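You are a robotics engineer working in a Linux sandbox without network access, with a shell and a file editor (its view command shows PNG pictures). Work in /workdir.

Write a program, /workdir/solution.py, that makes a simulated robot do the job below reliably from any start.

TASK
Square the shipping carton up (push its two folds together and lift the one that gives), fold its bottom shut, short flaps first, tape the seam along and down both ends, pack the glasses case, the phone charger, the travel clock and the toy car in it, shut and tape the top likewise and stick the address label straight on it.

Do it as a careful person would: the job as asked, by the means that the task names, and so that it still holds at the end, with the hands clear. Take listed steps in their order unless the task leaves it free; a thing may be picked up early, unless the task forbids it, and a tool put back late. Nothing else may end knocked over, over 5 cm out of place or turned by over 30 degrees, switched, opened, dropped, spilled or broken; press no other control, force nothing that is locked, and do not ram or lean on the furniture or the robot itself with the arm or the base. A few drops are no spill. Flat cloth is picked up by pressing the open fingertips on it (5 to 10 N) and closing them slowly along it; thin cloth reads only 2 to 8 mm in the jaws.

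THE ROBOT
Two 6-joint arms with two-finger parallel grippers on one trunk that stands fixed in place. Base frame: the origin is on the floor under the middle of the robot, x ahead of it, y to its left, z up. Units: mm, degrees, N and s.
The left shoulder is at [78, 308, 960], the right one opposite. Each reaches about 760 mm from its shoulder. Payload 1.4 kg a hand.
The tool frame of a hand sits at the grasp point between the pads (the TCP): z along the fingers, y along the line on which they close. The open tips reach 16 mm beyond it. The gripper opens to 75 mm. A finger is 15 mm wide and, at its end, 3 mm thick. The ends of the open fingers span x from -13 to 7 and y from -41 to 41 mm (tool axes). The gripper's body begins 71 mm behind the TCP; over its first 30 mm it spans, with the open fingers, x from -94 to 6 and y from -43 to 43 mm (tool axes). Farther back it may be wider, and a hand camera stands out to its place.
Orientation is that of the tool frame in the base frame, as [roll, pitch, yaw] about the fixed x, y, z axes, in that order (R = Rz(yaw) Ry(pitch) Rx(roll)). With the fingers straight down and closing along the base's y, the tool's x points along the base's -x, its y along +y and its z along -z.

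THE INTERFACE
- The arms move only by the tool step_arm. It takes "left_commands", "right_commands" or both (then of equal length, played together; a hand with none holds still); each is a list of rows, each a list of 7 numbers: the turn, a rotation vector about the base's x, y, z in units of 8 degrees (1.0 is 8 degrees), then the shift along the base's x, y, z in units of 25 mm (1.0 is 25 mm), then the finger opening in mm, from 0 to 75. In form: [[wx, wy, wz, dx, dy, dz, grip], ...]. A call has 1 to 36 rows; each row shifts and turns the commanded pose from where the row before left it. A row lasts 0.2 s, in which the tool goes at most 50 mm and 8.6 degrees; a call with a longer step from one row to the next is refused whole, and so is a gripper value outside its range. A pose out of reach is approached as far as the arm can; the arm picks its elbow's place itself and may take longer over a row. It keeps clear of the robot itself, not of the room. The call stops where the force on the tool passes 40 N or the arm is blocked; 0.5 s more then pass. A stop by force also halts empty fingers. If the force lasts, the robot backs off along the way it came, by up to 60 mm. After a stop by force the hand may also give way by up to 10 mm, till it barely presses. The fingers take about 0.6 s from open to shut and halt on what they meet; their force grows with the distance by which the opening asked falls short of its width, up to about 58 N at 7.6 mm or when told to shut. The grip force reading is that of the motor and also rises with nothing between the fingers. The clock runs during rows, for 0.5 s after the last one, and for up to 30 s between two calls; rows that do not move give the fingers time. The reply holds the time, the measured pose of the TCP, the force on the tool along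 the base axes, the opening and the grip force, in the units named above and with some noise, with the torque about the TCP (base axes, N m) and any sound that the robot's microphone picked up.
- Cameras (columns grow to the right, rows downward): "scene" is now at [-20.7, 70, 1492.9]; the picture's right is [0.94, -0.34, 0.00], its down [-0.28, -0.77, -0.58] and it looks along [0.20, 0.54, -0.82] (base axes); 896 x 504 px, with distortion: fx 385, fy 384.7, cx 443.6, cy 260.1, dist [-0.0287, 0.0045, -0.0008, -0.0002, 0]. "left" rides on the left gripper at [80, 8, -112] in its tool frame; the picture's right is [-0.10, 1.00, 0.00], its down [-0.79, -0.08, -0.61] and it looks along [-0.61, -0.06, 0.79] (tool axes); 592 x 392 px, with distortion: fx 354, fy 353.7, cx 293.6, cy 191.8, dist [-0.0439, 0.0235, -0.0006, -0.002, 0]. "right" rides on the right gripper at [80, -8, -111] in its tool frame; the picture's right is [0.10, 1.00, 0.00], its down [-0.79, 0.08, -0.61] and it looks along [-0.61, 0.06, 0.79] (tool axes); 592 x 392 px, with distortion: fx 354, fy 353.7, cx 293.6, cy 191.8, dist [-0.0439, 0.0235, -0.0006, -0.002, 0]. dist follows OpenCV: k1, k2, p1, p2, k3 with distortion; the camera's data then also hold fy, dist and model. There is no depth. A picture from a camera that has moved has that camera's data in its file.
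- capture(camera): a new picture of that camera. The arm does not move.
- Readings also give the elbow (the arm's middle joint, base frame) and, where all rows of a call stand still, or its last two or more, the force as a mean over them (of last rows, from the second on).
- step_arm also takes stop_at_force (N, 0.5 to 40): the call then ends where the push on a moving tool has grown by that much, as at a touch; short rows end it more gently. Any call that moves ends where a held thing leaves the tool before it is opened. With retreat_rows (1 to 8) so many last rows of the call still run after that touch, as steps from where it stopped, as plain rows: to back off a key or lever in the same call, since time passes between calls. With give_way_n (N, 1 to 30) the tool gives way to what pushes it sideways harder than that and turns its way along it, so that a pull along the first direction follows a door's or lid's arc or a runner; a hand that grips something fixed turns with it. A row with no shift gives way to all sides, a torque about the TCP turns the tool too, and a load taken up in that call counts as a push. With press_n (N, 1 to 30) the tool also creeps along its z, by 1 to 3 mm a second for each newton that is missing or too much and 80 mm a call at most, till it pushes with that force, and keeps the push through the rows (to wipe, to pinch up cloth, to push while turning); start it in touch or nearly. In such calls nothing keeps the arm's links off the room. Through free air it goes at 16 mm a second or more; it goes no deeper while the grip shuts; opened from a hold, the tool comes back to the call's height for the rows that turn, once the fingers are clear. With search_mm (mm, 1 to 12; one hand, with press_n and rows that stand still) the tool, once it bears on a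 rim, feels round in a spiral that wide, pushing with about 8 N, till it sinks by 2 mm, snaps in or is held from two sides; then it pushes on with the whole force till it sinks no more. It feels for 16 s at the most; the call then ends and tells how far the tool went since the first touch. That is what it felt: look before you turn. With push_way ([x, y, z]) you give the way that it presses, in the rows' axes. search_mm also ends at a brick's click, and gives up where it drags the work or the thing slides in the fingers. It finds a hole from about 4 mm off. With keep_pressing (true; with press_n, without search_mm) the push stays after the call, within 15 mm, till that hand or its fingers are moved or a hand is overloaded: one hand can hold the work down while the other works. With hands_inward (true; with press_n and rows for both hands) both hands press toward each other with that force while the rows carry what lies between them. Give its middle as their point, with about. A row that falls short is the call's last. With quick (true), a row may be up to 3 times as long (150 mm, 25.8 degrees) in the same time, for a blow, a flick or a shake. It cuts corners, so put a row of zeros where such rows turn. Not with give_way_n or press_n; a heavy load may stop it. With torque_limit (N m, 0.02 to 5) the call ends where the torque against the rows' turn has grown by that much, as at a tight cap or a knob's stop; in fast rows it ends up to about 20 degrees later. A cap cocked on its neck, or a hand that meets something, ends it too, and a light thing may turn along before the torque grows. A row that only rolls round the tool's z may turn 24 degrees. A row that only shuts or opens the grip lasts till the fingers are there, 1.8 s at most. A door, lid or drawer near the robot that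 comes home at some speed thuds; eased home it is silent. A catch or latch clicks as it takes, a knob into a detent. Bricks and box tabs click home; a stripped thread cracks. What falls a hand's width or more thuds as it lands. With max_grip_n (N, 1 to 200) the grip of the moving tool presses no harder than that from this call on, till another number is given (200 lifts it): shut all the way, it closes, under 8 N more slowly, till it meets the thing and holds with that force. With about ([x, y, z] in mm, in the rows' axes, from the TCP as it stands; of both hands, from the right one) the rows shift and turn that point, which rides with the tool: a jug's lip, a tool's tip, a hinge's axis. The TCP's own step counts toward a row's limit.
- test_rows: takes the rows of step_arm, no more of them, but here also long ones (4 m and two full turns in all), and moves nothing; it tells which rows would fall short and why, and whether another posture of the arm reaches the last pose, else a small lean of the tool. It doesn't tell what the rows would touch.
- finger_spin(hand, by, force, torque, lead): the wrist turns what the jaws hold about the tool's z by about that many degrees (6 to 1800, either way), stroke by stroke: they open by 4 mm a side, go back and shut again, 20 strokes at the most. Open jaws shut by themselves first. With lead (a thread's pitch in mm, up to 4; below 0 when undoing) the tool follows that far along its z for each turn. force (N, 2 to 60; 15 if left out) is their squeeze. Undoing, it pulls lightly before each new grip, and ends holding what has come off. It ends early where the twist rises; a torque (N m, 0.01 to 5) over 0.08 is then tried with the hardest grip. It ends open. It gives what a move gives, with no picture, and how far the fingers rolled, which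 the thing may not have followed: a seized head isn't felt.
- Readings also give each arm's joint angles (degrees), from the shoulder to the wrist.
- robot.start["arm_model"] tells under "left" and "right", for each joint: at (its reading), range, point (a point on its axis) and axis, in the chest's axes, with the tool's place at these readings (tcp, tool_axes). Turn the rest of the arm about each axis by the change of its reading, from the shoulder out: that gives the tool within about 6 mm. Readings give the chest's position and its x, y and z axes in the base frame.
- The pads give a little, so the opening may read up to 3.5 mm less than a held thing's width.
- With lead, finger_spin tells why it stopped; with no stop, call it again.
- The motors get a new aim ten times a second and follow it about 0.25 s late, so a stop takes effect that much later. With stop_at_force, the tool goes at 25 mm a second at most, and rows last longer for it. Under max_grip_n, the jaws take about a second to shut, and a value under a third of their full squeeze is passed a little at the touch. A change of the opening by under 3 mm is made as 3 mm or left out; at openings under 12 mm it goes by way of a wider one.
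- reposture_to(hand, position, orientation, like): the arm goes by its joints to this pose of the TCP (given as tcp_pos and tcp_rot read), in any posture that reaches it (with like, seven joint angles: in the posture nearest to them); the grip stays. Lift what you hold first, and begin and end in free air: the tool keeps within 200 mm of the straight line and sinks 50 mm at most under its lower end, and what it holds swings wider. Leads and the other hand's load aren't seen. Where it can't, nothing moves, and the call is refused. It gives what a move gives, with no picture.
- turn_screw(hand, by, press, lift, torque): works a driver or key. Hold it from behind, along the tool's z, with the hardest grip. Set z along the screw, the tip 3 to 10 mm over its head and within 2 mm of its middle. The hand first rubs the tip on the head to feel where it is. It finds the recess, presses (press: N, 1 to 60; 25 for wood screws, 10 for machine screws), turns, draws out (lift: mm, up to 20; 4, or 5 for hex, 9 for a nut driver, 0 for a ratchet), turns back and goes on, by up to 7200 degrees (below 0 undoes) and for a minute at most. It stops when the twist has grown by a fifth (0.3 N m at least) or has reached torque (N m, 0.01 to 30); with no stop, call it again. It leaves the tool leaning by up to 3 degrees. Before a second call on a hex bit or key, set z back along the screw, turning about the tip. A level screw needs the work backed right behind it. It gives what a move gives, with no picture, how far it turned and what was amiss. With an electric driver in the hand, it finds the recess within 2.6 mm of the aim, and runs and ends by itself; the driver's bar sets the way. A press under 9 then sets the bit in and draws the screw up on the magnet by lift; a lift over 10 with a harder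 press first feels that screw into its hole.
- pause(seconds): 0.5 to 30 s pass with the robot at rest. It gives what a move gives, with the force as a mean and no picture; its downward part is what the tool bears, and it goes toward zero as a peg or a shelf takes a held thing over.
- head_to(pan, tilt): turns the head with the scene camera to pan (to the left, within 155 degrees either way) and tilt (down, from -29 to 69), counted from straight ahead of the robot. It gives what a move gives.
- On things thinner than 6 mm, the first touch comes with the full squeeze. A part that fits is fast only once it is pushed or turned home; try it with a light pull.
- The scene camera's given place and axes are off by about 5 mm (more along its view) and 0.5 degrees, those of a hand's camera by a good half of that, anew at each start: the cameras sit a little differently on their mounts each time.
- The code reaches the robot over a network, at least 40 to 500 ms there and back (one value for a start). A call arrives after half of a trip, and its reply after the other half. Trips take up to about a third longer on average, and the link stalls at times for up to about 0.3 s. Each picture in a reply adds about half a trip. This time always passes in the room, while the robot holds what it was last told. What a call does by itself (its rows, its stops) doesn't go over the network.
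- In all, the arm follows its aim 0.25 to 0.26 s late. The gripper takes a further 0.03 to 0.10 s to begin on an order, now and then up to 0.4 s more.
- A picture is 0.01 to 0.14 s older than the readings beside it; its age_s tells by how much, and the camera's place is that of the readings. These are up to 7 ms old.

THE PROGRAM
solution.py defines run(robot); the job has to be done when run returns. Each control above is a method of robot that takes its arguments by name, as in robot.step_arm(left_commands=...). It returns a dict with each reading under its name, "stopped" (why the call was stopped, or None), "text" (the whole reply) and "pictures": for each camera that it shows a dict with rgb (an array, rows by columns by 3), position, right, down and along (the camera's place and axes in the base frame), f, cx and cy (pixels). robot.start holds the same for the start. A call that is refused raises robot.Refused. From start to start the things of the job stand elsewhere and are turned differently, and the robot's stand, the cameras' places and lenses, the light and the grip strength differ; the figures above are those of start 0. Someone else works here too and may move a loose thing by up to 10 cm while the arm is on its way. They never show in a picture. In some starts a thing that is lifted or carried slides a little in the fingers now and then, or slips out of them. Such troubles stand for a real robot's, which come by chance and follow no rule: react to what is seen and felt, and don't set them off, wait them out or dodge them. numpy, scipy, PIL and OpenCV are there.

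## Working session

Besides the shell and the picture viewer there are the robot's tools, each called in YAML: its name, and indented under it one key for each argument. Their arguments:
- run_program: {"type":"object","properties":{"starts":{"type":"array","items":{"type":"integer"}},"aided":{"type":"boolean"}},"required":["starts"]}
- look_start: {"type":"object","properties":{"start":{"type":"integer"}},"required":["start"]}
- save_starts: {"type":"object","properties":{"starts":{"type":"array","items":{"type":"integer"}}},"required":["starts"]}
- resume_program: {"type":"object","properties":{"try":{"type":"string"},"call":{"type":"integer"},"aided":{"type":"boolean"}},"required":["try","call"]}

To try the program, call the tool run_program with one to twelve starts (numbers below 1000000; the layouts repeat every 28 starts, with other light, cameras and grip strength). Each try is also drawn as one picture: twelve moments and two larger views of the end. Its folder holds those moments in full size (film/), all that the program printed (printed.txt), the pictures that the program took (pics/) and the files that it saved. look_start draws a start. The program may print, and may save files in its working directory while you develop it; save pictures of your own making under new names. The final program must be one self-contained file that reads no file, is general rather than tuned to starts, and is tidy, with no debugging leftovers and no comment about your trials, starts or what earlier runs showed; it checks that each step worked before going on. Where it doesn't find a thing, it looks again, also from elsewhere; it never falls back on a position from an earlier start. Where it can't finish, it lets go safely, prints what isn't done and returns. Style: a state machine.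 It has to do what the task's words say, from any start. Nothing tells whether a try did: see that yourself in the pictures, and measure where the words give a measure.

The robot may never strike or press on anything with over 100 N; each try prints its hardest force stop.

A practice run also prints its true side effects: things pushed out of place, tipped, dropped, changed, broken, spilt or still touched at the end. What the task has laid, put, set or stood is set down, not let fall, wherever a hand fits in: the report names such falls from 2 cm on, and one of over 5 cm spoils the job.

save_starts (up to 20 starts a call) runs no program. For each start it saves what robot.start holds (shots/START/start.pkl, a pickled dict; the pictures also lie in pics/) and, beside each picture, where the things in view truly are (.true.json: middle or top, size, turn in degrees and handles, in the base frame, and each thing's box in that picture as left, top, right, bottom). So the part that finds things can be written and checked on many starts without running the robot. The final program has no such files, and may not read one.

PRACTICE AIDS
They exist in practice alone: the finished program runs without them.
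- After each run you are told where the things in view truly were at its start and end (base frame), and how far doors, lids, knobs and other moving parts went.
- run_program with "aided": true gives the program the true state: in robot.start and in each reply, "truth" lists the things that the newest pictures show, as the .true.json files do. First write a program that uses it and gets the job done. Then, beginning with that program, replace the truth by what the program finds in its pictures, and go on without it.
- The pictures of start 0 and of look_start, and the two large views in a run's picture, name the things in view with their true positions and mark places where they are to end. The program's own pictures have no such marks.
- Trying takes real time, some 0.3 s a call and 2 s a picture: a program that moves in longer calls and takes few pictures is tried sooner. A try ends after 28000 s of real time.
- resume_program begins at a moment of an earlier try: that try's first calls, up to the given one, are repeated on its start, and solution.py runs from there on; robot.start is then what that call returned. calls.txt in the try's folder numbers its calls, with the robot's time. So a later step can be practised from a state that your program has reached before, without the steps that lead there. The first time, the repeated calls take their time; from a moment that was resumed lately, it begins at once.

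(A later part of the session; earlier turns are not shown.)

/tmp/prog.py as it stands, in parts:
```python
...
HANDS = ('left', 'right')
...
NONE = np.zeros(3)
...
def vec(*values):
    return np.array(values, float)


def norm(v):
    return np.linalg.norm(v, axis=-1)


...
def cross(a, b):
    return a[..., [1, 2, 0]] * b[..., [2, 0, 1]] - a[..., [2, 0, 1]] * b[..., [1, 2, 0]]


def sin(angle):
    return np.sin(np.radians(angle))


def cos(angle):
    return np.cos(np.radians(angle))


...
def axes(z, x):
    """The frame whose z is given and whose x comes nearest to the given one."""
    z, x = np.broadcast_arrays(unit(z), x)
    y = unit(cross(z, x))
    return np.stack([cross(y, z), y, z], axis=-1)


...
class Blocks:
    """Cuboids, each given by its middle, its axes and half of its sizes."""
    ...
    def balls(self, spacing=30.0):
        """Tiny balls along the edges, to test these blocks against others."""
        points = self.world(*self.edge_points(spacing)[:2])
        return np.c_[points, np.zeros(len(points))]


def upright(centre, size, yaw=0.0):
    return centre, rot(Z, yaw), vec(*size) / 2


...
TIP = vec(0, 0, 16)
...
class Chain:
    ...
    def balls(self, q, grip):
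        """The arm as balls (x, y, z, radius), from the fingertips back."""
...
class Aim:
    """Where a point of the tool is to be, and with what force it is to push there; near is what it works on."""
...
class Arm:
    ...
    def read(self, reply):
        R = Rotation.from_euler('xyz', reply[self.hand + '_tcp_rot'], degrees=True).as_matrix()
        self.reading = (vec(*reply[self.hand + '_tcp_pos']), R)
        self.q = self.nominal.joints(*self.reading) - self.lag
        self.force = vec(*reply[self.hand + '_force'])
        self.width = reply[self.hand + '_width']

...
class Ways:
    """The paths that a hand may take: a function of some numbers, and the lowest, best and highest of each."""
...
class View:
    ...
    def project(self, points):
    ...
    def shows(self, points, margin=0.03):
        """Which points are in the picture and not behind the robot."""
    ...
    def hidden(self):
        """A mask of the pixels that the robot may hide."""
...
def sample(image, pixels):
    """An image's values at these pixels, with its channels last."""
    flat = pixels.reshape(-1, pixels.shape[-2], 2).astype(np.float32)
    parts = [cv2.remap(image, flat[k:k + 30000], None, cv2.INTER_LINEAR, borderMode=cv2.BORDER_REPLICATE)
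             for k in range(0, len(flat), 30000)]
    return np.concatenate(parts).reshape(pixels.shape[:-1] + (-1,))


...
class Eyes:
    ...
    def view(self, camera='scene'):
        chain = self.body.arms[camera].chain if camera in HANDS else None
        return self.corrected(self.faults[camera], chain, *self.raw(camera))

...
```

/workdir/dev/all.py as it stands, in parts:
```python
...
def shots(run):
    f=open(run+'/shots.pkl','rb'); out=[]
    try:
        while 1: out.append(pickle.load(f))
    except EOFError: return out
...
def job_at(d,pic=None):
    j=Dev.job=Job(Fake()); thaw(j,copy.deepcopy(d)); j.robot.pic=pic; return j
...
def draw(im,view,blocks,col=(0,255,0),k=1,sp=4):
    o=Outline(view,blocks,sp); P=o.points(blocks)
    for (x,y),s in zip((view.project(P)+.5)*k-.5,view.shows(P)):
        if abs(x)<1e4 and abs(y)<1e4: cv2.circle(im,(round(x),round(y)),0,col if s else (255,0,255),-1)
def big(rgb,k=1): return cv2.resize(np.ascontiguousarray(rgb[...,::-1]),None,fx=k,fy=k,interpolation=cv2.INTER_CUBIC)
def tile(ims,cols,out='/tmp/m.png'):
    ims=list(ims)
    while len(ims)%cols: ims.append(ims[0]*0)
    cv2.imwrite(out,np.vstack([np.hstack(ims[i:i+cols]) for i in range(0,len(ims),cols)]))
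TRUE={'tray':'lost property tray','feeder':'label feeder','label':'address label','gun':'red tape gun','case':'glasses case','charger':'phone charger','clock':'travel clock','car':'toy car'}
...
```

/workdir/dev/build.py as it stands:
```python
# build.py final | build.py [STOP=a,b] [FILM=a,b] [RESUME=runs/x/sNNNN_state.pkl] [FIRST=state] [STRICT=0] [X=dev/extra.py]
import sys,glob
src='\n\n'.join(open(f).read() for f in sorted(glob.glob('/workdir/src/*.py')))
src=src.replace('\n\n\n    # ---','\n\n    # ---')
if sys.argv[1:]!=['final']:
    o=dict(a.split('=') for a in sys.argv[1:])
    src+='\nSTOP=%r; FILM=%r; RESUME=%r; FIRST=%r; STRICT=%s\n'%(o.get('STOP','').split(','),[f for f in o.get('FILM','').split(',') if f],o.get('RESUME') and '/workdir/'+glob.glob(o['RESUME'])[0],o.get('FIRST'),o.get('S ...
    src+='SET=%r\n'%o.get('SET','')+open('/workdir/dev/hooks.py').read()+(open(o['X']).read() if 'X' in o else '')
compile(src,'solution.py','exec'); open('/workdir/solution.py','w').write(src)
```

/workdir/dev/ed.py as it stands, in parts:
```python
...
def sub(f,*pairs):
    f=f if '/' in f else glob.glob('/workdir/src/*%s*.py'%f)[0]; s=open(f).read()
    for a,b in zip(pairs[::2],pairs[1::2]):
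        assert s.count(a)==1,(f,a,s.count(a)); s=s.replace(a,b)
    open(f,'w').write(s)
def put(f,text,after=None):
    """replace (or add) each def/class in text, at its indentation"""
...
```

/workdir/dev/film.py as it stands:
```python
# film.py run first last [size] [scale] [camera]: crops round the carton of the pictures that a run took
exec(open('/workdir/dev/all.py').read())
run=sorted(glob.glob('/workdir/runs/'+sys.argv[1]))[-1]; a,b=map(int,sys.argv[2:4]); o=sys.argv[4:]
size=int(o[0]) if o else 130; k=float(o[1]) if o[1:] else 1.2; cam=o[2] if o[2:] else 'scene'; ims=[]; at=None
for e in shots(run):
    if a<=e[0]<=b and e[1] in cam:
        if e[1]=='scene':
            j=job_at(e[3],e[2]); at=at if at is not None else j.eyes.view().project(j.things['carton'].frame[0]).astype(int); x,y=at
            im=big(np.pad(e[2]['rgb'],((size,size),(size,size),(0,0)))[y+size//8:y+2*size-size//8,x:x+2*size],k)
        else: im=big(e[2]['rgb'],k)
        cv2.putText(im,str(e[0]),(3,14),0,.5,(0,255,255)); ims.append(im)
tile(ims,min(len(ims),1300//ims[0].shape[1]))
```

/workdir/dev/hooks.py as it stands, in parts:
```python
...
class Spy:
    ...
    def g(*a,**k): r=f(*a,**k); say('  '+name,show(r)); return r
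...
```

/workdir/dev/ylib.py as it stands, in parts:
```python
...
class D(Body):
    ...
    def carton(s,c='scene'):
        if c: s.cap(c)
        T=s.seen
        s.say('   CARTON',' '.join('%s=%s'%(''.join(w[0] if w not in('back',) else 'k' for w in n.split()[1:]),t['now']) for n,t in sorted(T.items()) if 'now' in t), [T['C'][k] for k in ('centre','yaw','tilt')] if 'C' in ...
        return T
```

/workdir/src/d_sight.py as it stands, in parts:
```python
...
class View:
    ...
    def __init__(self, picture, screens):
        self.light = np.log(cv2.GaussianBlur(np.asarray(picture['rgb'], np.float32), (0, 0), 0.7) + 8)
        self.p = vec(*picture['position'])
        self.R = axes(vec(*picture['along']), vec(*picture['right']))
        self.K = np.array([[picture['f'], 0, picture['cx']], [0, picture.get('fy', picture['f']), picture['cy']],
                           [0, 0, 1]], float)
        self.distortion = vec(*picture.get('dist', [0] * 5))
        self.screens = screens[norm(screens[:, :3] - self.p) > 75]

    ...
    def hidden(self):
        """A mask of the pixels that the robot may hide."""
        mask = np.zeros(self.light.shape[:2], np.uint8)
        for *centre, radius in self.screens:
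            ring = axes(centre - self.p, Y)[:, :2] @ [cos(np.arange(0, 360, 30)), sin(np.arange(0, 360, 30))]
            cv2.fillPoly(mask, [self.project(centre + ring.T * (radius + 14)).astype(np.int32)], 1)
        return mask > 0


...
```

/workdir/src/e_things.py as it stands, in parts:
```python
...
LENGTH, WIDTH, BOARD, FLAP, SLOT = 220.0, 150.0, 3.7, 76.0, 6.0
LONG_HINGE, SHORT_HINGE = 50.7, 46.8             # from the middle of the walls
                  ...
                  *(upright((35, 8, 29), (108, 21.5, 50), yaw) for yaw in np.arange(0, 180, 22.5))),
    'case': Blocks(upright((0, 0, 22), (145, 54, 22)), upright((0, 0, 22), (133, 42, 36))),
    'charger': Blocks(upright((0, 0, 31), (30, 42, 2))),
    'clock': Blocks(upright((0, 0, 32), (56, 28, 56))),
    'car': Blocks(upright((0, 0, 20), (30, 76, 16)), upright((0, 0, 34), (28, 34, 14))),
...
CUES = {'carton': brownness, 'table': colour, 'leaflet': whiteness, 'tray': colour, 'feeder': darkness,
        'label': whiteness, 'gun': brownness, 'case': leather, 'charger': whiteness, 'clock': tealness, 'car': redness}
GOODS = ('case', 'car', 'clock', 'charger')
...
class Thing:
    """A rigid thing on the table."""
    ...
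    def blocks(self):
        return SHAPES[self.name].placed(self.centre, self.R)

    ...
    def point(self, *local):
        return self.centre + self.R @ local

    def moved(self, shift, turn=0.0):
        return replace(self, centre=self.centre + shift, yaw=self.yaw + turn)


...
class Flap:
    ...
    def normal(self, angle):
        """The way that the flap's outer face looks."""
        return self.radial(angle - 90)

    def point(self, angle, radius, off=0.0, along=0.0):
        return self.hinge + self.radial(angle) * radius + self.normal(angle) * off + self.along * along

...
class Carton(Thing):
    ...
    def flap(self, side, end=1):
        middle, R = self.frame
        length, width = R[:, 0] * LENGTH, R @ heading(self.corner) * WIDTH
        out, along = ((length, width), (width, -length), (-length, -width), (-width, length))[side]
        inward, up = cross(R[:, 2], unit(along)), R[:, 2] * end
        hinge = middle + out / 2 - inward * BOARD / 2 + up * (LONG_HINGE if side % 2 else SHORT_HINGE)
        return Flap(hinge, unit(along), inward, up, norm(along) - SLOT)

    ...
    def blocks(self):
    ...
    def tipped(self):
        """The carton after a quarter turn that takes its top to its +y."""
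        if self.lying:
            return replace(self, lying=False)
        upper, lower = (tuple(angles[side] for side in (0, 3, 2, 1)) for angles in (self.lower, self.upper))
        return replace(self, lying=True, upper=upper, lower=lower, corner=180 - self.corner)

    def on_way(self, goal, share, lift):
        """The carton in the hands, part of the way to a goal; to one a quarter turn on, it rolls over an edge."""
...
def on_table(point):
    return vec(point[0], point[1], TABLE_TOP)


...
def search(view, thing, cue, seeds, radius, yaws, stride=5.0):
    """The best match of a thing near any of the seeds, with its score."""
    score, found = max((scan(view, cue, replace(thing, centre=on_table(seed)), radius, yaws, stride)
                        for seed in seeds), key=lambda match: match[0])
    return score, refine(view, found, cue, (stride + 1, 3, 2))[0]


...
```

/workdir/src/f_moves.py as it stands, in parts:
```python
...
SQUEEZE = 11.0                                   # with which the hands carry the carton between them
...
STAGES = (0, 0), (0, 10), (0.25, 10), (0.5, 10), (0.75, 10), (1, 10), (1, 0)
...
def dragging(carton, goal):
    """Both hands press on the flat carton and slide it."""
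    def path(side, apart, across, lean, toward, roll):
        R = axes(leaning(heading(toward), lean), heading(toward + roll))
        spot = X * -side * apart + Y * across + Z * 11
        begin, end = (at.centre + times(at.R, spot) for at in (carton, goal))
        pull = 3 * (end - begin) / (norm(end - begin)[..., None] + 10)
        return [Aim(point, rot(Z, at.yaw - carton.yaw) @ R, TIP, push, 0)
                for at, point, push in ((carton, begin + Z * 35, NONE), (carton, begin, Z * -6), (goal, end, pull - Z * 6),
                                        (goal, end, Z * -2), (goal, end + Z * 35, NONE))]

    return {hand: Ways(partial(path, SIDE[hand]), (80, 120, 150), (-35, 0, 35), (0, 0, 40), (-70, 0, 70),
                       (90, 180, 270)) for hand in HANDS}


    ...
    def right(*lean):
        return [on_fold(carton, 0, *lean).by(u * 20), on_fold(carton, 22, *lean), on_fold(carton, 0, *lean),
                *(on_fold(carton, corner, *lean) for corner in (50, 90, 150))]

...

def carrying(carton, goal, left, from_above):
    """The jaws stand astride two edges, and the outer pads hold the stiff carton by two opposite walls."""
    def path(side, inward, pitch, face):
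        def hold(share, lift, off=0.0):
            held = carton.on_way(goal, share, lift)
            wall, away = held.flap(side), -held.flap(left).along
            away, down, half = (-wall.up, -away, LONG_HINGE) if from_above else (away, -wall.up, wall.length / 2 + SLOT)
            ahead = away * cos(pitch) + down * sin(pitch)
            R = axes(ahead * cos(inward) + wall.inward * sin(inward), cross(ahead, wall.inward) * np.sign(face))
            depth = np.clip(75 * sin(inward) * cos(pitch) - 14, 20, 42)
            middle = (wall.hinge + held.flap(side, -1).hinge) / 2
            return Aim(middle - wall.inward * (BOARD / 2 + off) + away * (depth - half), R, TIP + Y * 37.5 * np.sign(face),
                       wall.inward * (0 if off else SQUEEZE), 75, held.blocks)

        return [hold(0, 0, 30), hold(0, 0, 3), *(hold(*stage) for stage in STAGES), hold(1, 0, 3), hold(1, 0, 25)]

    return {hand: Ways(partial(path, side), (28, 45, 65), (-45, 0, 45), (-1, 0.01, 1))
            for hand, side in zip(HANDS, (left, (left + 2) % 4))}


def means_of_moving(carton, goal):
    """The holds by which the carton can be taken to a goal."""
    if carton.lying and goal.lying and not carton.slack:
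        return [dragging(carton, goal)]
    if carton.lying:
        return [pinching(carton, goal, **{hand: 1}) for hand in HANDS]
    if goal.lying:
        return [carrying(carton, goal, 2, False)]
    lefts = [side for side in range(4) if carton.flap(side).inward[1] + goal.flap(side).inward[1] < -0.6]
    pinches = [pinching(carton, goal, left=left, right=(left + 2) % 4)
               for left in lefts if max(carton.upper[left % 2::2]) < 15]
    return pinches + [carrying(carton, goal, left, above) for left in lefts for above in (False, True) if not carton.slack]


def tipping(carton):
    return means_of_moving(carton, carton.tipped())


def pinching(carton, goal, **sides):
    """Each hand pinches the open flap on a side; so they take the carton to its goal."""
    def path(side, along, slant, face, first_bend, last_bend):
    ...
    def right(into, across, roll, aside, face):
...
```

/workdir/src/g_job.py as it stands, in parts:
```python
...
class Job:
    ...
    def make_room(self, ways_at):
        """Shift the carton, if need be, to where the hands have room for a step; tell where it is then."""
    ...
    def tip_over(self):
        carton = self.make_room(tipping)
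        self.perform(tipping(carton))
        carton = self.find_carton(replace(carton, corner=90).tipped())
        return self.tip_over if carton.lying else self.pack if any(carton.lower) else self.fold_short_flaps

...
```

```bash
cd /workdir && python3 - <<'E'
import sys; sys.path.insert(0,'dev')
from ed import *
sub('g_job',"        carton = self.make_room(tipping)\n","        carton = self.make_room(lambda spot: tipping(spot) if spot.lying else (tipping(spot), tipping(spot.tipped())))\n")
sub('f_moves',"    if carton.lying and goal.lying and not carton.slack:","    if carton.corner < 25:","begin + Z * 35, NONE","begin + Z * clear, NONE","end + Z * 35, NONE","end + Z * clear, NONE",
'''slide it."""\n''','''slide it."""\n    clear = 30 + WIDTH * sin(carton.corner)\n\n''')
E
python3 dev/build.py RESUME='runs/066_start27/s0288*' FIRST=turn_round SET='job.strips=1' FILM=perform 2>&1 | tail -1
sed -i "s/a.split('=') for/a.split('=',1) for/" dev/build.py; python3 dev/build.py RESUME='runs/066_start27/s0288*' FIRST=turn_round SET='job.strips=1' FILM=perform
```

```text
ValueError: dictionary update sequence element #2 has length 3; 2 is required
```

resume_program:
  try: "066_start27"
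  call: 288
  aided: true

```text
start 27: the program ran to its end; ended at 725 s after 131 calls; force stops 0; side effects: none; picture: runs/067_start27/film.png
truly, at the start (base frame, mm): shipping carton middle [448.0, 25.0, 742.0], turned -88.0 degrees; glasses case middle [306.0, -433.0, 762.0], turned 170.0 degrees; shipping carton inside top [404.0, 24.0, 818.0], turned -88.0 degrees; phone charger middle [401.0, -361.0, 758.0], turned 164.0 degrees; travel clock middle [328.0, -342.0, 772.0], turned 173.0 degrees; toy car middle [252.0, -325.0, 763.0], turned 171.0 degrees; address label middle [514.0, -417.0, 815.0], turned -96.0 degrees; lost property tray middle [316.0, -388.0, 747.0], turned 168.0 degrees; shipping carton left bottom flap middle [362.0, 58.0, 748.0], turned to 0.0 degrees (shut 90.0, open 0.0); shipping carton front bottom flap middle [359.0, 22.0, 742.0], turned to 0.0 degrees (shut 90.0, open 0.0); shipping carton back bottom flap middle [364.0, -127.0, 751.0], turned to 0.0 degrees (shut 90.0, open 0.0); shipping carton right bottom flap middle [369.0, -162.0, 744.0], turned to -0.0 degrees (shut 90.0, open 0.0); shipping carton left wall middle [447.0, 60.0, 748.0], turned to 2.0 degrees (shut 90.0, open 0.0); shipping carton right wall middle [453.0, -160.0, 744.0], turned to 2.0 degrees (shut 90.0, open 0.0); label feeder middle [540.0, -420.0, 777.0], turned -96.0 degrees; shipping carton back wall middle [452.0, -125.0, 751.0], turned to 178.0 degrees (shut 90.0, open 0.0)
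truly, at the end (base frame, mm): glasses case middle [306.0, -433.0, 762.0], turned 170.0 degrees; phone charger middle [401.0, -361.0, 758.0], turned 164.0 degrees; travel clock middle [328.0, -342.0, 772.0], turned 173.0 degrees; toy car middle [252.0, -325.0, 763.0], turned 171.0 degrees; address label middle [514.0, -417.0, 815.0], turned -96.0 degrees
truly, parts that move: shipping carton left bottom flap turns from 90 (shut) to 0 (open) degrees: 0 at the start, 0 to 90 on the way, 89.9 at the end; shipping carton front bottom flap turns from 90 (shut) to 0 (open) degrees: 0 at the start, 0 to 90.3 on the way, 90.2 at the end; shipping carton back bottom flap turns from 90 (shut) to 0 (open) degrees: 0 at the start, 0 to 90.3 on the way, 90.2 at the end; shipping carton right bottom flap turns from 90 (shut) to 0 (open) degrees: -0 at the start, -0 to 90 on the way, 89.9 at the end; shipping carton left wall turns from 90 (shut) to 0 (open) degrees: 2 at the start, 2 to 89.1 on the way, 88.8 at the end; shipping carton right wall turns from 90 (shut) to 0 (open) degrees: 2 at the start, 2 to 88.9 on the way, 88.8 at the end; shipping carton back wall turns from 90 (shut) to 0 (open) degrees: 178 at the start, 90.9 to 178 on the way, 91.2 at the end; shipping carton back top flap turns from 90 (shut) to 0 (open) degrees: 0.6 at the start, 0.2 to 3.1 on the way, 0.8 at the end
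failed in tip_over the hands have no room
```

```bash
cd /workdir && dev/L 27 130
```

```text
== turn_round 288 t 0 cpu 0.5
== take_gun 288 t 0 cpu 0.5
  plan l 24/16 [ 28 -44   0] r 25/25 [ 43 -13   0]
291 perf l -1,0,-1 p0 w75 r -2,1,-4 p0 w75  C=330,-27,866/-58/90
293 perf l 2,-4,2 p11 w75 r -5,5,-1 p11 w75  C=329,-23,866/-58/90
295 perf l 1,-5,2 p11 w75 r -4,5,-1 p11 w75  C=329,-24,876/-58/90
297 perf l -8,-6,-6 p11 w75 r -4,7,-2 p11 w75  C=325,4,872/-79/90
299 perf l -8,-7,-5 p11 w75 r -1,4,-1 p11 w75 rw=89 C=335,35,873/-102/90
301 perf l -14,-5,-7 p11 w75 r 1,0,-2 p11 w75 rw=89 C=354,62,872/-123/90
303 perf l -14,-2,-5 p11 w75 r 1,-5,-7 p11 w75 rw=89 C=383,85,870/-146/90
305 perf l -14,-5,2 p11 w75 r -1,-5,-3 p11 w75 ktf=3 rw=89 C=384,84,866/-147/90
307 perf l -9,-4,-2 p0 w75 r -4,-3,-5 p0 w75 rw=89 C=385,85,866/-147/90
309 perf l -8,-3,-1 p0 w75 r -2,1,0 p0 w75 rw=89 C=385,85,866/-147/90
  seen 313 (429 21 31.4) S c89 [90 90 90 90] -> (421 19 32.3) S c89 [90 90 90 90] 0.83 err [  76. -131.    1.] 179.3 
  plan l 25/22 [ 41 -35   0] r 25/24 [ 46 -18   0]
318 perf l 0,-2,-1 p0 w75 r 0,0,1 p0 w75 rw=89 C=385,85,866/-147/90
320 perf l 2,-6,4 p11 w75 r -4,4,2 p11 w75 rw=89 C=385,85,867/-147/90
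322 perf l 4,-7,8 p11 w75 r -3,4,2 p11 w75 rw=89 C=386,85,881/-146/92
324 perf l 4,-10,8 p11 w75 r -2,3,0 p11 w75 rw=89 C=416,94,880/-167/92
326 perf l 0,-9,4 p11 w75 r -2,4,2 p11 w75 rw=89 C=444,96,877/173/90
328 perf l -4,-9,2 p11 w75 r -2,4,3 p11 w75 rw=89 C=470,89,875/154/89
330 perf l -4,-6,0 p11 w75 r 1,3,4 p11 w75 rw=89 C=495,73,873/135/88
332 perf l -4,-7,3 p11 w75 r 1,3,7 p11 w75 rw=89 C=496,72,866/134/88
334 perf l -1,-5,1 p0 w75 r -1,0,4 p0 w75 rw=89 C=496,72,866/134/90
336 perf l -1,-4,-1 p0 w75 r -2,-1,2 p0 w75 rw=89 C=496,72,866/134/90
  seen 340 (436 20 -45.8) S c89 [90 90 90 90] -> (437 18 -46.0) S c89 [90 90 90 90] 0.93 err [-115. -106.    1.] -180.0 
  plan l 25/25 [ 0 60]
346 take l 0,0,1 p0 w60 rw=89 C=496,72,866/134/90
347 set_ l 0,0,0 p0 w22 rw=89 C=496,72,866/134/90
348 take l 9,-1,7 p0 w22 rw=89 C=496,72,866/134/90 G[-0.  3. -2.]
== tape 348 t 579.2 cpu 15.9
  plan l 25/25 [48] r 25/24 [ 75  19 104 165]
354 tape r -1,-8,-5 p14 w0 rw=89 C=496,72,866/134/90 G[1. 0. 0.]
355 tape l -2,3,-2 p0 w22 rw=89 C=496,72,866/134/90 G[ 1. -1. -0.]
  >> 358 heard: rip, rip, rip, rip
  >> 359 heard: rip, snap
360 tape l -2,1,-2 p0 w22 r 0,-4,-7 p0 w0 rw=89 C=503,69,866/131/90 G[1. 1. 0.]
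== return_gun 360 t 616.6 cpu 16.4
  plan l 25/25 [ 0 60]
365 retu l -1,2,2 p0 w22 rw=89 C=503,69,866/131/90 G[ 0.  3. -2.]
366 retu l -9,3,-8 p0 w60 rw=89 C=503,69,866/131/90
  seen 368 (437 18 -46.0) S c89 [90 90 90 90] -> (442 18 -48.6) S c89 [90 90 90 90] 0.94 err [-120. -101.    1.] -179.6 
== tip_over 368 t 637.3 cpu 16.8
  plan l 25/25 [44 -2  0] r 25/22 [ 42 -39   0]
372 perf l 0,-1,1 p0 w75 r 1,-1,-2 p0 w75 rw=89 C=503,69,866/131/90
374 perf l 6,-3,6 p11 w75 r -3,5,-1 p11 w75 rw=89 C=505,68,866/132/90
376 perf l 5,-3,5 p11 w75 r -3,5,2 p11 w75 rw=89 C=505,67,878/132/90
378 perf l 4,-3,1 p11 w75 r -2,10,3 p11 w75 rw=89 C=518,26,876/120/90
380 perf l 2,-4,-1 p11 w75 r -2,9,5 p11 w75 rw=89 C=527,-21,876/108/90
382 perf l 1,-4,-1 p11 w75 r 0,10,6 p11 w75 rw=89 C=534,-66,876/95/90
384 perf l 0,-5,-1 p11 w75 r 3,9,8 p11 w75 rw=89
386 perf l 0,-10,6 p11 w75 r 5,3,8 p11 w75 rw=89
388 perf l -2,-6,0 p0 w75 r 2,0,1 p0 w75 rw=89
390 perf l 0,-4,0 p0 w75 r 2,0,0 p0 w75 rw=89
  seen 393 (458 -105 -97.3) S c89 [90 90 90 90] -> (458 -108 -96.7) S c89 [90 90 90 90] 0.93 err [-156.   20.    1.] -179.7 
  plan l 25/22 [62 12  0] r 20/19 [50 16  0]
398 perf l -4,2,-6 p0 w75 r 0,-1,-1 p0 w75 rw=89 C=537,-117,866/83/90
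400 perf l -8,-3,-5 p11 w75 r -4,4,0 p11 w75 rw=89 C=537,-117,866/83/90
402 perf l -8,-3,-6 p11 w75 r 0,4,3 p11 w75 rw=89 C=539,-116,877/84/90
404 perf l -11,-3,-5 p11 w75 r 1,4,4 p11 w75 rw=89 C=478,-110,853/85/59
406 perf l -7,-3,-4 p11 w75 r 3,5,2 p11 w75 rw=89
408 perf l -9,-4,-7 p11 w75 r 4,6,3 p11 w75 
410 perf l -9,-6,-3 p11 w75 r 5,5,7 p11 w75 rw=89 C=410,-104,765/84/27
412 perf l -9,-6,-2 p11 w75 r 4,6,15 p11 w75 rw=89 C=409,-104,764/84/27
414 perf l -8,1,-7 p0 w75 r 3,-1,-2 p0 w75 rw=89 C=386,-101,742/85/0
416 perf l -4,0,-5 p0 w75 r 4,-2,-4 p0 w75 rw=89
  seen 419 (458 -108 -96.7) L c90 [0 0 0 0] -> (442 -103 -95.2) L c90 [0 0 0 0] 0.28  
  seen 419 (458 -108 -96.7) L c90 [0 0 0 0] -> (382 -99 -94.9) L c90 [0 0 0 0] 0.84  
  seen 419 (458 -108 -96.7) S c89 [90 90 90 90] -> (336 -98 -94.7) S c89 [90 90 90 90] 0.64  
== tip_over 419 t 724.7 cpu 37.5
SETBACK the hands have no room
```

```bash
cd /workdir && python3 dev/film.py 067_start27 399 419 130 1.0
```

```text
(no output)
```

View /tmp/m.png

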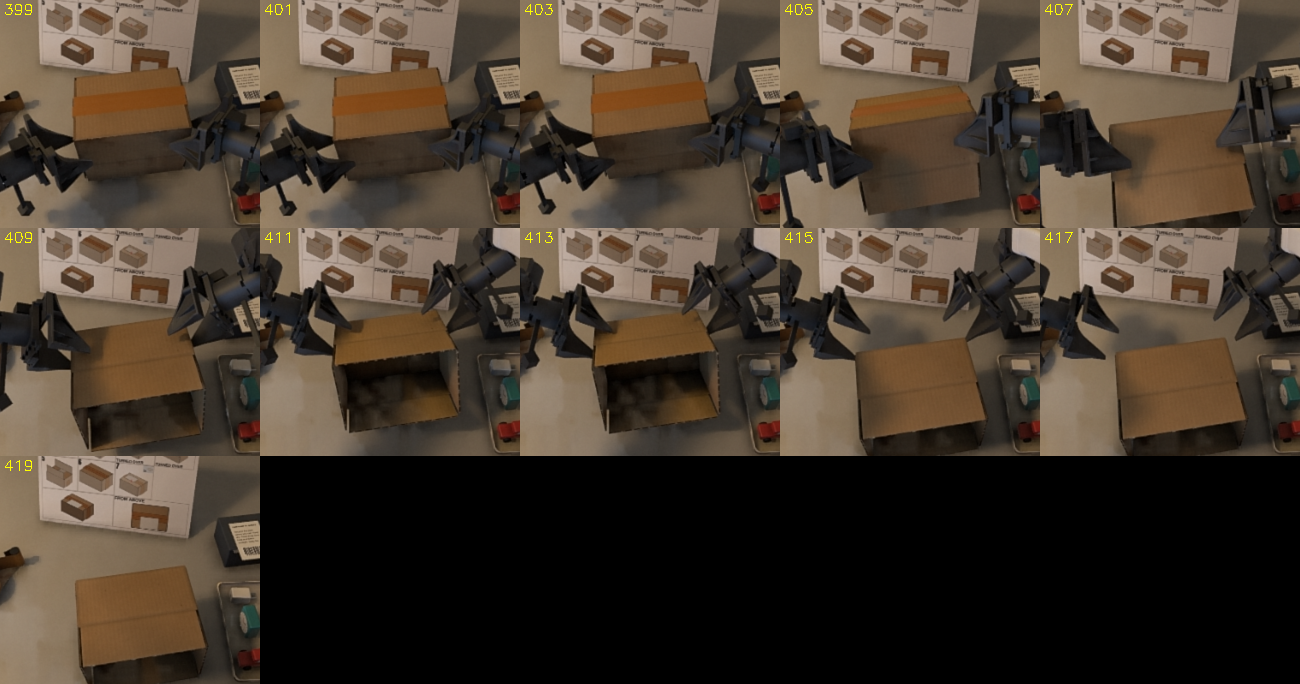

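```bash
cd /workdir && python3 - <<'E'
import sys; sys.path.insert(0,'dev')
from ed import *
put('f_moves','''
def carrying(carton, goal, left, from_above):
    """The jaws stand astride two edges, and the outer pads hold the stiff carton by two opposite walls.

    In a quarter turn the hands go along for the first half; then the carton pivots between the pads.
    """
    pivot = 45 * (goal.lying != carton.lying)

    def path(side, inward, pitch, face):
        depth = np.clip(75 * sin(inward) * cos(abs(pitch) + pivot / 2) - 14, 20, 42)

        def hold(share, lift, off=0.0):
            held, slope = carton.on_way(goal, share, lift), pitch + pivot * min(0.5, 1.5 - 2 * share)
            wall, away = held.flap(side), -Z if carton.lying else -held.flap(left).along
            away, down, half = (-wall.up, -away, LONG_HINGE) if from_above else (away, -wall.up, wall.length / 2 + SLOT)
            ahead = away * cos(slope) + down * sin(slope)
            R = axes(ahead * cos(inward) + wall.inward * sin(inward), cross(ahead, wall.inward) * np.sign(face))
            middle = (wall.hinge + held.flap(side, -1).hinge) / 2
            return Aim(middle - wall.inward * (BOARD / 2 + off) + away * (depth - half), R, TIP + Y * 37.5 * np.sign(face),
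                       wall.inward * (0 if off else SQUEEZE), 75, held.blocks)

        return [hold(0, 0, 30), hold(0, 0, 3), *(hold(*stage) for stage in STAGES), hold(1, -4), hold(1, 0, 3), hold(1, 0, 25)]

    return {hand: Ways(partial(path, side), (28 + pivot / 3, 45 + pivot / 5, 65), (pivot * 0.7 - 45, 0, 45 - pivot * 0.7), (-1, 0.01, 1))
            for hand, side in zip(HANDS, (left, (left + 2) % 4))}


def means_of_moving(carton, goal):
    """The holds by which the carton can be taken to a goal."""
    if carton.corner < 25:
        return [dragging(carton, goal)]
    if goal.lying and not carton.slack:
        return [carrying(carton, goal, 2, False)]
    if carton.lying:
        return [pinching(carton, goal, **{hand: 1}) for hand in HANDS]
    lefts = [side for side in range(4) if carton.flap(side).inward[1] + goal.flap(side).inward[1] < -0.6]
    pinches = [pinching(carton, goal, left=left, right=(left + 2) % 4)
               for left in lefts if max(carton.upper[left % 2::2]) < 15]
    return pinches + [carrying(carton, goal, left, above) for left in lefts for above in (False, True) if not carton.slack]
''')
E
python3 dev/build.py RESUME='runs/067_start27/s0368*' FILM=perform
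```

```text
(no output)
```

resume_program:
  try: "067_start27"
  call: 368
  aided: true

```text
start 27: the program ran to its end; ended at 770 s after 81 calls; force stops 0; side effects: none; picture: runs/068_start27/film.png
truly, at the start (base frame, mm): shipping carton middle [448.0, 25.0, 742.0], turned -88.0 degrees; glasses case middle [306.0, -433.0, 762.0], turned 170.0 degrees; shipping carton inside top [404.0, 24.0, 818.0], turned -88.0 degrees; phone charger middle [401.0, -361.0, 758.0], turned 164.0 degrees; travel clock middle [328.0, -342.0, 772.0], turned 173.0 degrees; toy car middle [252.0, -325.0, 763.0], turned 171.0 degrees; address label middle [514.0, -417.0, 815.0], turned -96.0 degrees; lost property tray middle [316.0, -388.0, 747.0], turned 168.0 degrees; shipping carton left bottom flap middle [362.0, 58.0, 748.0], turned to 0.0 degrees (shut 90.0, open 0.0); shipping carton front bottom flap middle [359.0, 22.0, 742.0], turned to 0.0 degrees (shut 90.0, open 0.0); shipping carton back bottom flap middle [364.0, -127.0, 751.0], turned to 0.0 degrees (shut 90.0, open 0.0); shipping carton right bottom flap middle [369.0, -162.0, 744.0], turned to -0.0 degrees (shut 90.0, open 0.0); shipping carton left wall middle [447.0, 60.0, 748.0], turned to 2.0 degrees (shut 90.0, open 0.0); shipping carton right wall middle [453.0, -160.0, 744.0], turned to 2.0 degrees (shut 90.0, open 0.0); label feeder middle [540.0, -420.0, 777.0], turned -96.0 degrees; shipping carton back wall middle [452.0, -125.0, 751.0], turned to 178.0 degrees (shut 90.0, open 0.0)
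truly, at the end (base frame, mm): shipping carton middle [421.0, -4.0, 792.0], turned 120.0 degrees; glasses case middle [306.0, -433.0, 762.0], turned 170.0 degrees; phone charger middle [401.0, -361.0, 758.0], turned 164.0 degrees; travel clock middle [328.0, -342.0, 772.0], turned 173.0 degrees; toy car middle [252.0, -325.0, 763.0], turned 171.0 degrees; address label middle [514.0, -417.0, 815.0], turned -96.0 degrees
truly, parts that move: shipping carton left bottom flap turns from 90 (shut) to 0 (open) degrees: 0 at the start, 0 to 90 on the way, 89.8 at the end; shipping carton front bottom flap turns from 90 (shut) to 0 (open) degrees: 0 at the start, 0 to 90.3 on the way, 90.1 at the end; shipping carton back bottom flap turns from 90 (shut) to 0 (open) degrees: 0 at the start, 0 to 90.3 on the way, 90.1 at the end; shipping carton right bottom flap turns from 90 (shut) to 0 (open) degrees: -0 at the start, -0 to 90 on the way, 89.8 at the end; shipping carton left wall turns from 90 (shut) to 0 (open) degrees: 2 at the start, 2 to 88.9 on the way, 88.8 at the end; shipping carton right wall turns from 90 (shut) to 0 (open) degrees: 2 at the start, 2 to 88.8 on the way, 88.8 at the end; shipping carton back wall turns from 90 (shut) to 0 (open) degrees: 178 at the start, 91.1 to 178 on the way, 91.2 at the end; shipping carton left top flap turns from 90 (shut) to 0 (open) degrees: 0 at the start, 0 to 0 on the way, 0 at the end
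```

```bash
cd /workdir && dev/L 27 130
```

```text
== tip_over 368 t 0 cpu 0.5
  plan l 25/25 [45  0  0] r 25/22 [ 42 -39   0]
372 perf l 1,-1,2 p0 w75 r 1,1,-2 p0 w75 rw=89 C=503,69,866/131/90
374 perf l 5,-2,6 p11 w75 r -4,5,-2 p11 w75 rw=89 C=504,68,867/132/90
376 perf l 6,-3,4 p11 w75 r -3,6,1 p11 w75 rw=89 C=505,68,878/132/90
378 perf l 4,-4,4 p11 w75 r -3,7,-1 p11 w75 rw=89 C=514,70,875/130/90
380 perf l 4,-3,2 p11 w75 r -2,9,1 p11 w75 rw=89 C=524,72,876/127/90
382 perf l 3,-3,2 p11 w75 r -3,8,1 p11 w75 rw=89 C=533,73,876/124/90
384 perf l 2,-4,1 p11 w75 r -3,9,2 p11 w75 rw=89 C=543,74,876/122/90
386 perf l 3,-3,6 p11 w75 r -1,9,1 p11 w75 rw=89 C=544,75,868/122/90
388 perf l 4,-5,10 p11 w75 r 0,8,3 p11 w75 rw=89 C=545,74,867/122/90
390 perf l 3,-3,7 p0 w75 r 0,3,-2 p0 w75 rw=89 C=543,73,866/122/90
392 perf l 4,-1,5 p0 w75 r 1,1,0 p0 w75 rw=89 C=543,73,866/122/90
  seen 395 (474 33 -58.7) S c89 [90 90 90 90] -> (472 34 -58.8) S c89 [90 90 90 90] 0.85 err [-138.  -78.    1.] -180.8 
  plan l 25/21 [46  7  0] r 25/20 [ 49 -12   0]
399 perf l -3,-2,-3 p0 w75 r -2,-1,0 p0 w75 rw=89 C=543,73,866/122/90
401 perf l -1,-6,1 p11 w75 r -6,2,3 p11 w75 rw=89 C=543,74,868/121/90
403 perf l -2,-6,-1 p11 w75 r -7,2,-2 p11 w75 rw=89 C=542,74,873/121/89
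405 perf l 0,-7,3 p11 w75 r -7,4,1 p11 w75 rw=89 C=496,44,862/121/65
407 perf l 1,-4,-4 p11 w75 r -3,6,4 p11 w75 rw=89
409 perf l -1,-5,-2 p11 w75 r -5,6,4 p11 w75 rw=89
411 perf l 2,-5,0 p11 w75 r -6,4,5 p11 w75 rw=89
413 perf l 6,-6,8 p11 w75 r 0,6,9 p11 w75 rw=89 C=482,32,742/121/0
415 perf l 7,-6,12 p11 w75 r 1,5,13 p11 w75 rw=89 C=483,32,742/121/0
417 perf l 3,-3,2 p0 w75 r 2,3,5 p0 w75 rw=89 C=483,33,742/121/0
419 perf l 3,-4,0 p0 w75 r 0,1,3 p0 w75 rw=89 C=483,33,742/121/0
  seen 422 (472 34 -58.8) L c90 [0 0 0 0] -> (477 34 -59.2) L c90 [0 0 0 0] 0.71 err [ -6.   1. 154.] -180.2 
== tip_over 422 t 731.8 cpu 31.0
  plan l 25/20 [-24 -33   0 -11   3]
426 perf l 0,-1,2 p0 w56 rw=89 C=483,33,742/121/0
428 perf l 1,0,2 p0 w3 ktf=-8 rw=89 C=482,31,743/120/2
430 perf l 1,0,2 p0 w3 ktf=-8 rw=89 C=482,31,743/120/2
432 perf l 1,1,1 p0 w3 ktf=-3 rw=89 C=468,25,749/121/7
434 perf l 1,-2,-4 p0 w3 rw=89 C=416,-9,770/120/29
436 perf l 1,-2,-2 p0 w3 rw=89
438 perf l 3,-1,-3 p0 w3 rw=89 C=404,-14,792/120/67
440 perf l 4,0,-1 p0 w3 rw=89 C=421,-3,794/120/88
442 perf l 5,0,4 p0 w3 ktf=4 rw=89 C=421,-4,794/120/90
444 perf l 6,0,-1 p0 w40 rw=89 C=421,-4,792/120/90
446 perf l 7,0,-1 p0 w40 rw=89 C=421,-4,792/120/90
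  seen 449 (477 34 -59.2) S c90 [0 0 0 0] -> (482 35 -59.6) S c90 [0 0 0 0] 0.80 err [128.  78.   1.] -179.6 
== pack 449 t 769.0 cpu 31.8
== stop end 449 769.0
```

```bash
cd /workdir && cat > /tmp/a.py <<'E'
exec(open('/workdir/dev/all.py').read())
ims=[]
for r in ['051_start27','052_start3','052_start8','051_start13']:
    S=shots('/workdir/runs/'+r); e=S[-3]; print(r,e[1],[(t['name'],t.get('size')) for t in e[4]][:5]); ims.append(big(e[2]['rgb'],1.1))
tile(ims,2)
E
python3 /tmp/a.py | head -1
```

```text
051_start27 right [('glasses case', [145.0, 54.0, 36.0]), ('shipping carton inside', [208.0, 138.0]), ('phone charger', [30.0, 59.0, 28.0]), ('travel clock', [56.0, 28.0, 56.0]), ('toy car', [40.0, 76.0, 38.0])]
```

View /tmp/m.png

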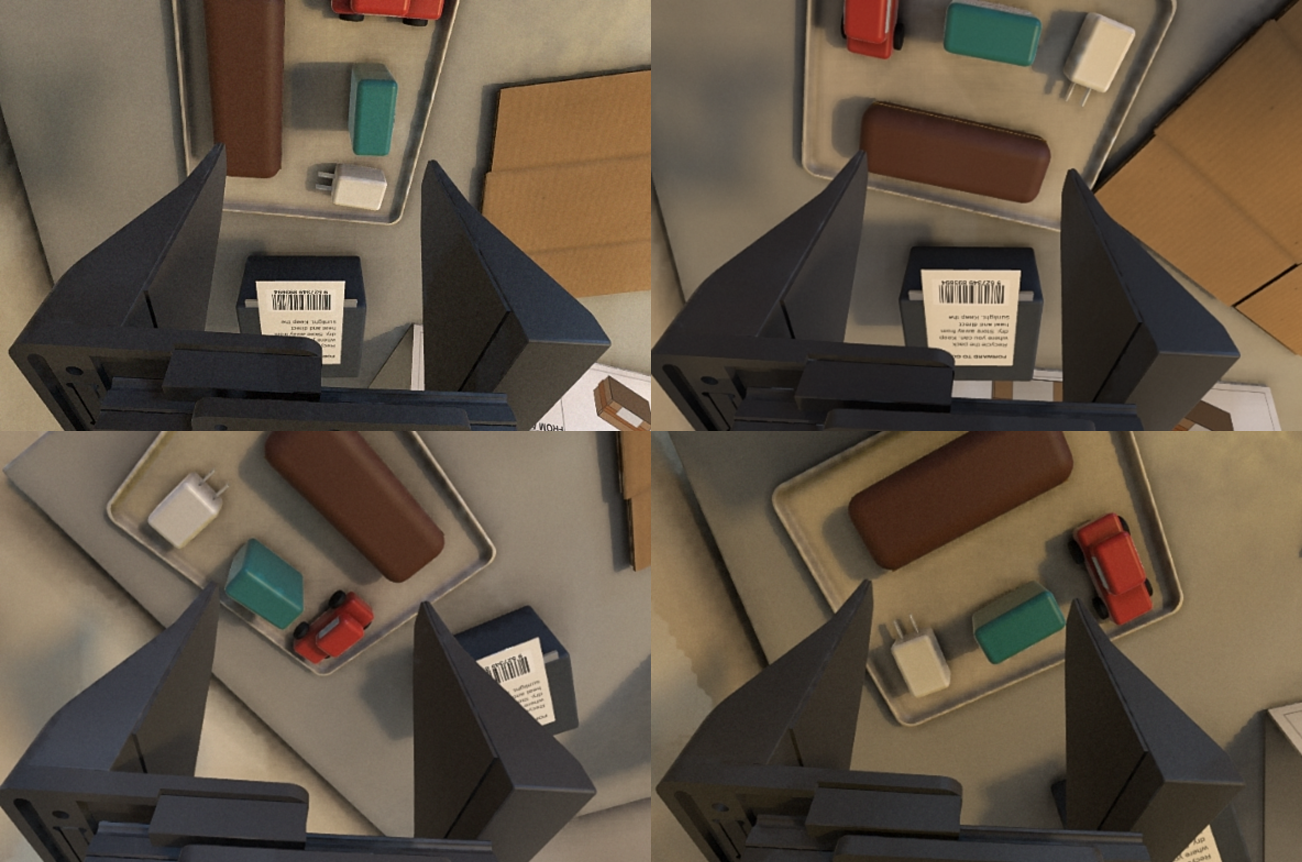

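```bash
cd /workdir && cat > /tmp/a.py <<'E'
exec(open('/workdir/dev/all.py').read())
rng=np.random.default_rng(1); out={n:[] for n in GOODS}
def prongs(view,t):
    P=np.array([[t.point(x,y,18) for x in range(-10,11)] for y in range(26,36,2)])
    return abs(np.diff(sample(view.light,view.project(P))[...,1].mean(axis=0),2)).mean()
for r in sorted(glob.glob('/workdir/runs/05[12]_*')):
    S=shots(r); e=S[-3]; j=job_at(e[3],e[2]); v=j.eyes.view(e[1]); T={t['name']:t for x in S for t in x[4]}
    for n in GOODS:
        if TRUE[n] not in T: continue
        t=T[TRUE[n]]; g=Thing(n,on_table(t['centre']),t['yaw'])
        if v.shows(g.blocks.balls(10)[:,:3]).mean()<.9: continue
        h=g.moved(vec(*rng.normal(0,5,2),0),rng.normal(0,8))
        sc,f=search(v,h,CUES[n](v),[h.centre],18,h.yaw+np.arange(-24,25,6),3)
        out[n].append('%.2f:%d,%d/%d'%(sc,*((f.centre-g.centre)@g.R)[:2].round(),f.yaw-g.yaw)+(' p%.1f'%(prongs(v,f)/prongs(v,f.moved(NONE,180))) if n=='charger' else ''))
for n in out: print(n,'  '.join(out[n]))
E
python3 /tmp/a.py
```

```text
case 0.00:12,-15/-22  0.60:4,-5/0  0.00:26,0/0  0.00:18,-7/-1
car 0.00:10,-23/-20  0.00:-22,22/-24  0.60:-5,-14/3  0.56:-1,-1/4
clock 0.00:-14,16/-21  0.00:23,16/-20  0.00:24,-6/-19  0.00:4,-20/-16  0.00:28,-30/-25  0.00:-16,19/-28  0.67:-8,-18/0  0.63:-5,-5/0  0.00:11,-24/-21
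charger 0.00:14,20/-7 p0.2  0.00:23,-12/-28 p3.6  0.00:25,-19/-21 p0.9  0.73:5,-11/0 p9.6  0.00:26,-18/-24 p15.1  0.00:20,-14/-27 p11.3  0.85:-4,-21/-3 p19.5  0.83:-4,-9/0 p10.7  0.00:17,-11/-39 p0.5
```

```bash
cd /workdir && cat > /tmp/b.py <<'E'
exec(open('/workdir/dev/all.py').read())
ims=[]
for r in ['052_start8','052_start3']:
    S=shots('/workdir/runs/'+r); e=S[-3]; j=job_at(e[3],e[2]); v=j.eyes.view(e[1]); T={t['name']:t for x in S for t in x[4]}
    im=big(e[2]['rgb']); im[v.hidden()]//=2
    for n in GOODS:
        if TRUE[n] in T: t=T[TRUE[n]]; draw(im,v,Thing(n,on_table(t['centre']),t['yaw']).blocks,sp=1)
    ims.append(im); print(j.eyes.faults[e[1]],j.body.right.chain.zero,j.body.right.chain.foot)
tile(ims,2)
E
python3 /tmp/b.py
```

```text
[ 3.1 -2.   3.4 -0.4 -0.1 -0. ] [-0.5  0.3 -0.3  1.4 -0.7  4.6] [  62.  -303.4  958.2]
[ 2.8 -0.2  1.5 -0.1  0.2  0.1] [ 0.9 -0.  -0.   0.2 -0.1  2.2] [  60.1 -303.4  962.2]
```

View /tmp/m.png

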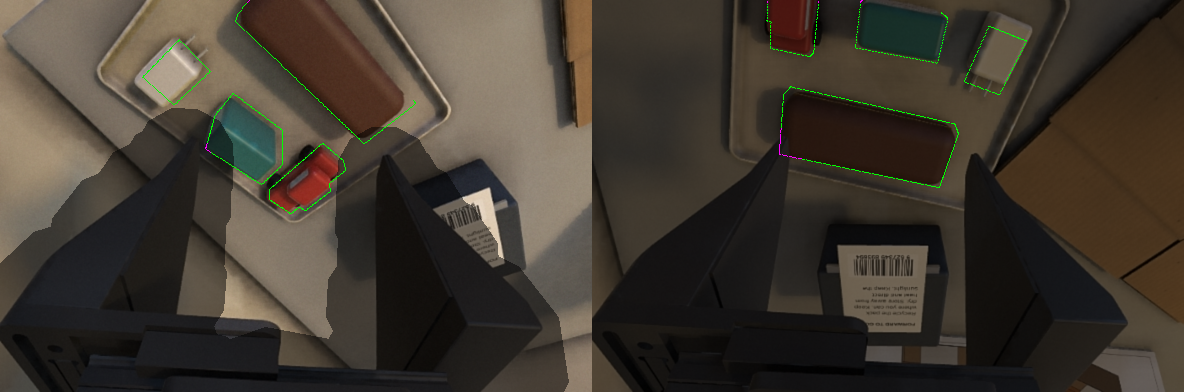

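```bash
cd /workdir && python3 - <<'E'
import sys; sys.path.insert(0,'dev')
from ed import *
sub('d_sight',"self.screens = screens[norm(screens[:, :3] - self.p) > 75]","self.screens = screens[(screens[:, :3] - self.p) @ self.R[:, 2] > 40 + screens[:, 3]]",
"ring.T * (radius + 14))","ring.T * (radius + 0.025 * norm(centre - self.p)))")
sub('e_things',"'case': Blocks(upright((0, 0, 22), (145, 54, 22)), upright((0, 0, 22), (133, 42, 36))),","'case': rounded((0, 0, 22), vec(145, 54, 36), 9),",
"'clock': Blocks(upright((0, 0, 32), (56, 28, 56))),","'clock': rounded((0, 0, 32), vec(56, 28, 56), 5),")
put('a_maths','''
def rounded(centre, size, less):
    """A cuboid with blunt edges, as three that are each smaller along two axes."""
    return Blocks(*(upright(centre, size - less * (1 - axis)) for axis in (X, Y, Z)))
''','upright')
E
python3 /tmp/a.py
```

```text
case 0.55:1,-4/0  0.61:3,-3/-3  0.45:4,-7/0  0.63:8,-3/0
car 0.58:5,-8/-1  0.65:-4,-15/0  0.62:-5,-14/3  0.53:0,-4/6
clock 0.51:3,-13/1  0.59:3,3/2  0.65:10,-14/-3  0.54:2,0/0  0.56:0,0/-9  0.77:-1,0/-2  0.67:-3,-10/0  0.81:-8,-13/1  0.75:-4,-2/-4  0.59:6,3/-9
charger 0.86:1,-4/0 p19.6  0.83:12,-17/0 p10.5  0.54:0,-11/5 p1.4  0.81:5,-11/0 p9.6  0.85:-1,-10/-1 p35.9  0.67:5,-15/3 p10.4  0.69:-4,-14/-1 p11.2  0.86:-4,-9/0 p10.8  0.86:7,-8/-1 p18.4
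```

```bash
cd /workdir && cat > /tmp/b.py <<'E'
exec(open('/workdir/dev/all.py').read())
ims=[]; rng=np.random.default_rng(1)
for r in sorted(glob.glob('/workdir/runs/05[12]_*')):
    S=shots(r); e=S[-3]; j=job_at(e[3],e[2]); v=j.eyes.view(e[1]); T={t['name']:t for x in S for t in x[4]}
    im=big(e[2]['rgb']); P=[]
    for n in GOODS:
        if TRUE[n] in T:
            t=T[TRUE[n]]; g=Thing(n,on_table(t['centre']),t['yaw']); P.append(v.project(g.centre))
            if v.shows(g.blocks.balls(10)[:,:3]).mean()<.9: continue
            h=g.moved(vec(*rng.normal(0,5,2),0),rng.normal(0,8))
            sc,f=search(v,h,CUES[n](v),[h.centre],18,h.yaw+np.arange(-24,25,6),3)
            draw(im,v,f.blocks,sp=1); draw(im,v,g.blocks,(0,255,255),sp=3)
    x=int(np.clip(np.mean(P,axis=0)[0],160,430)); ims.append(im[:240,x-160:x+160])
tile(ims[:12],4)
E
python3 /tmp/b.py
```

```text
(no output)
```

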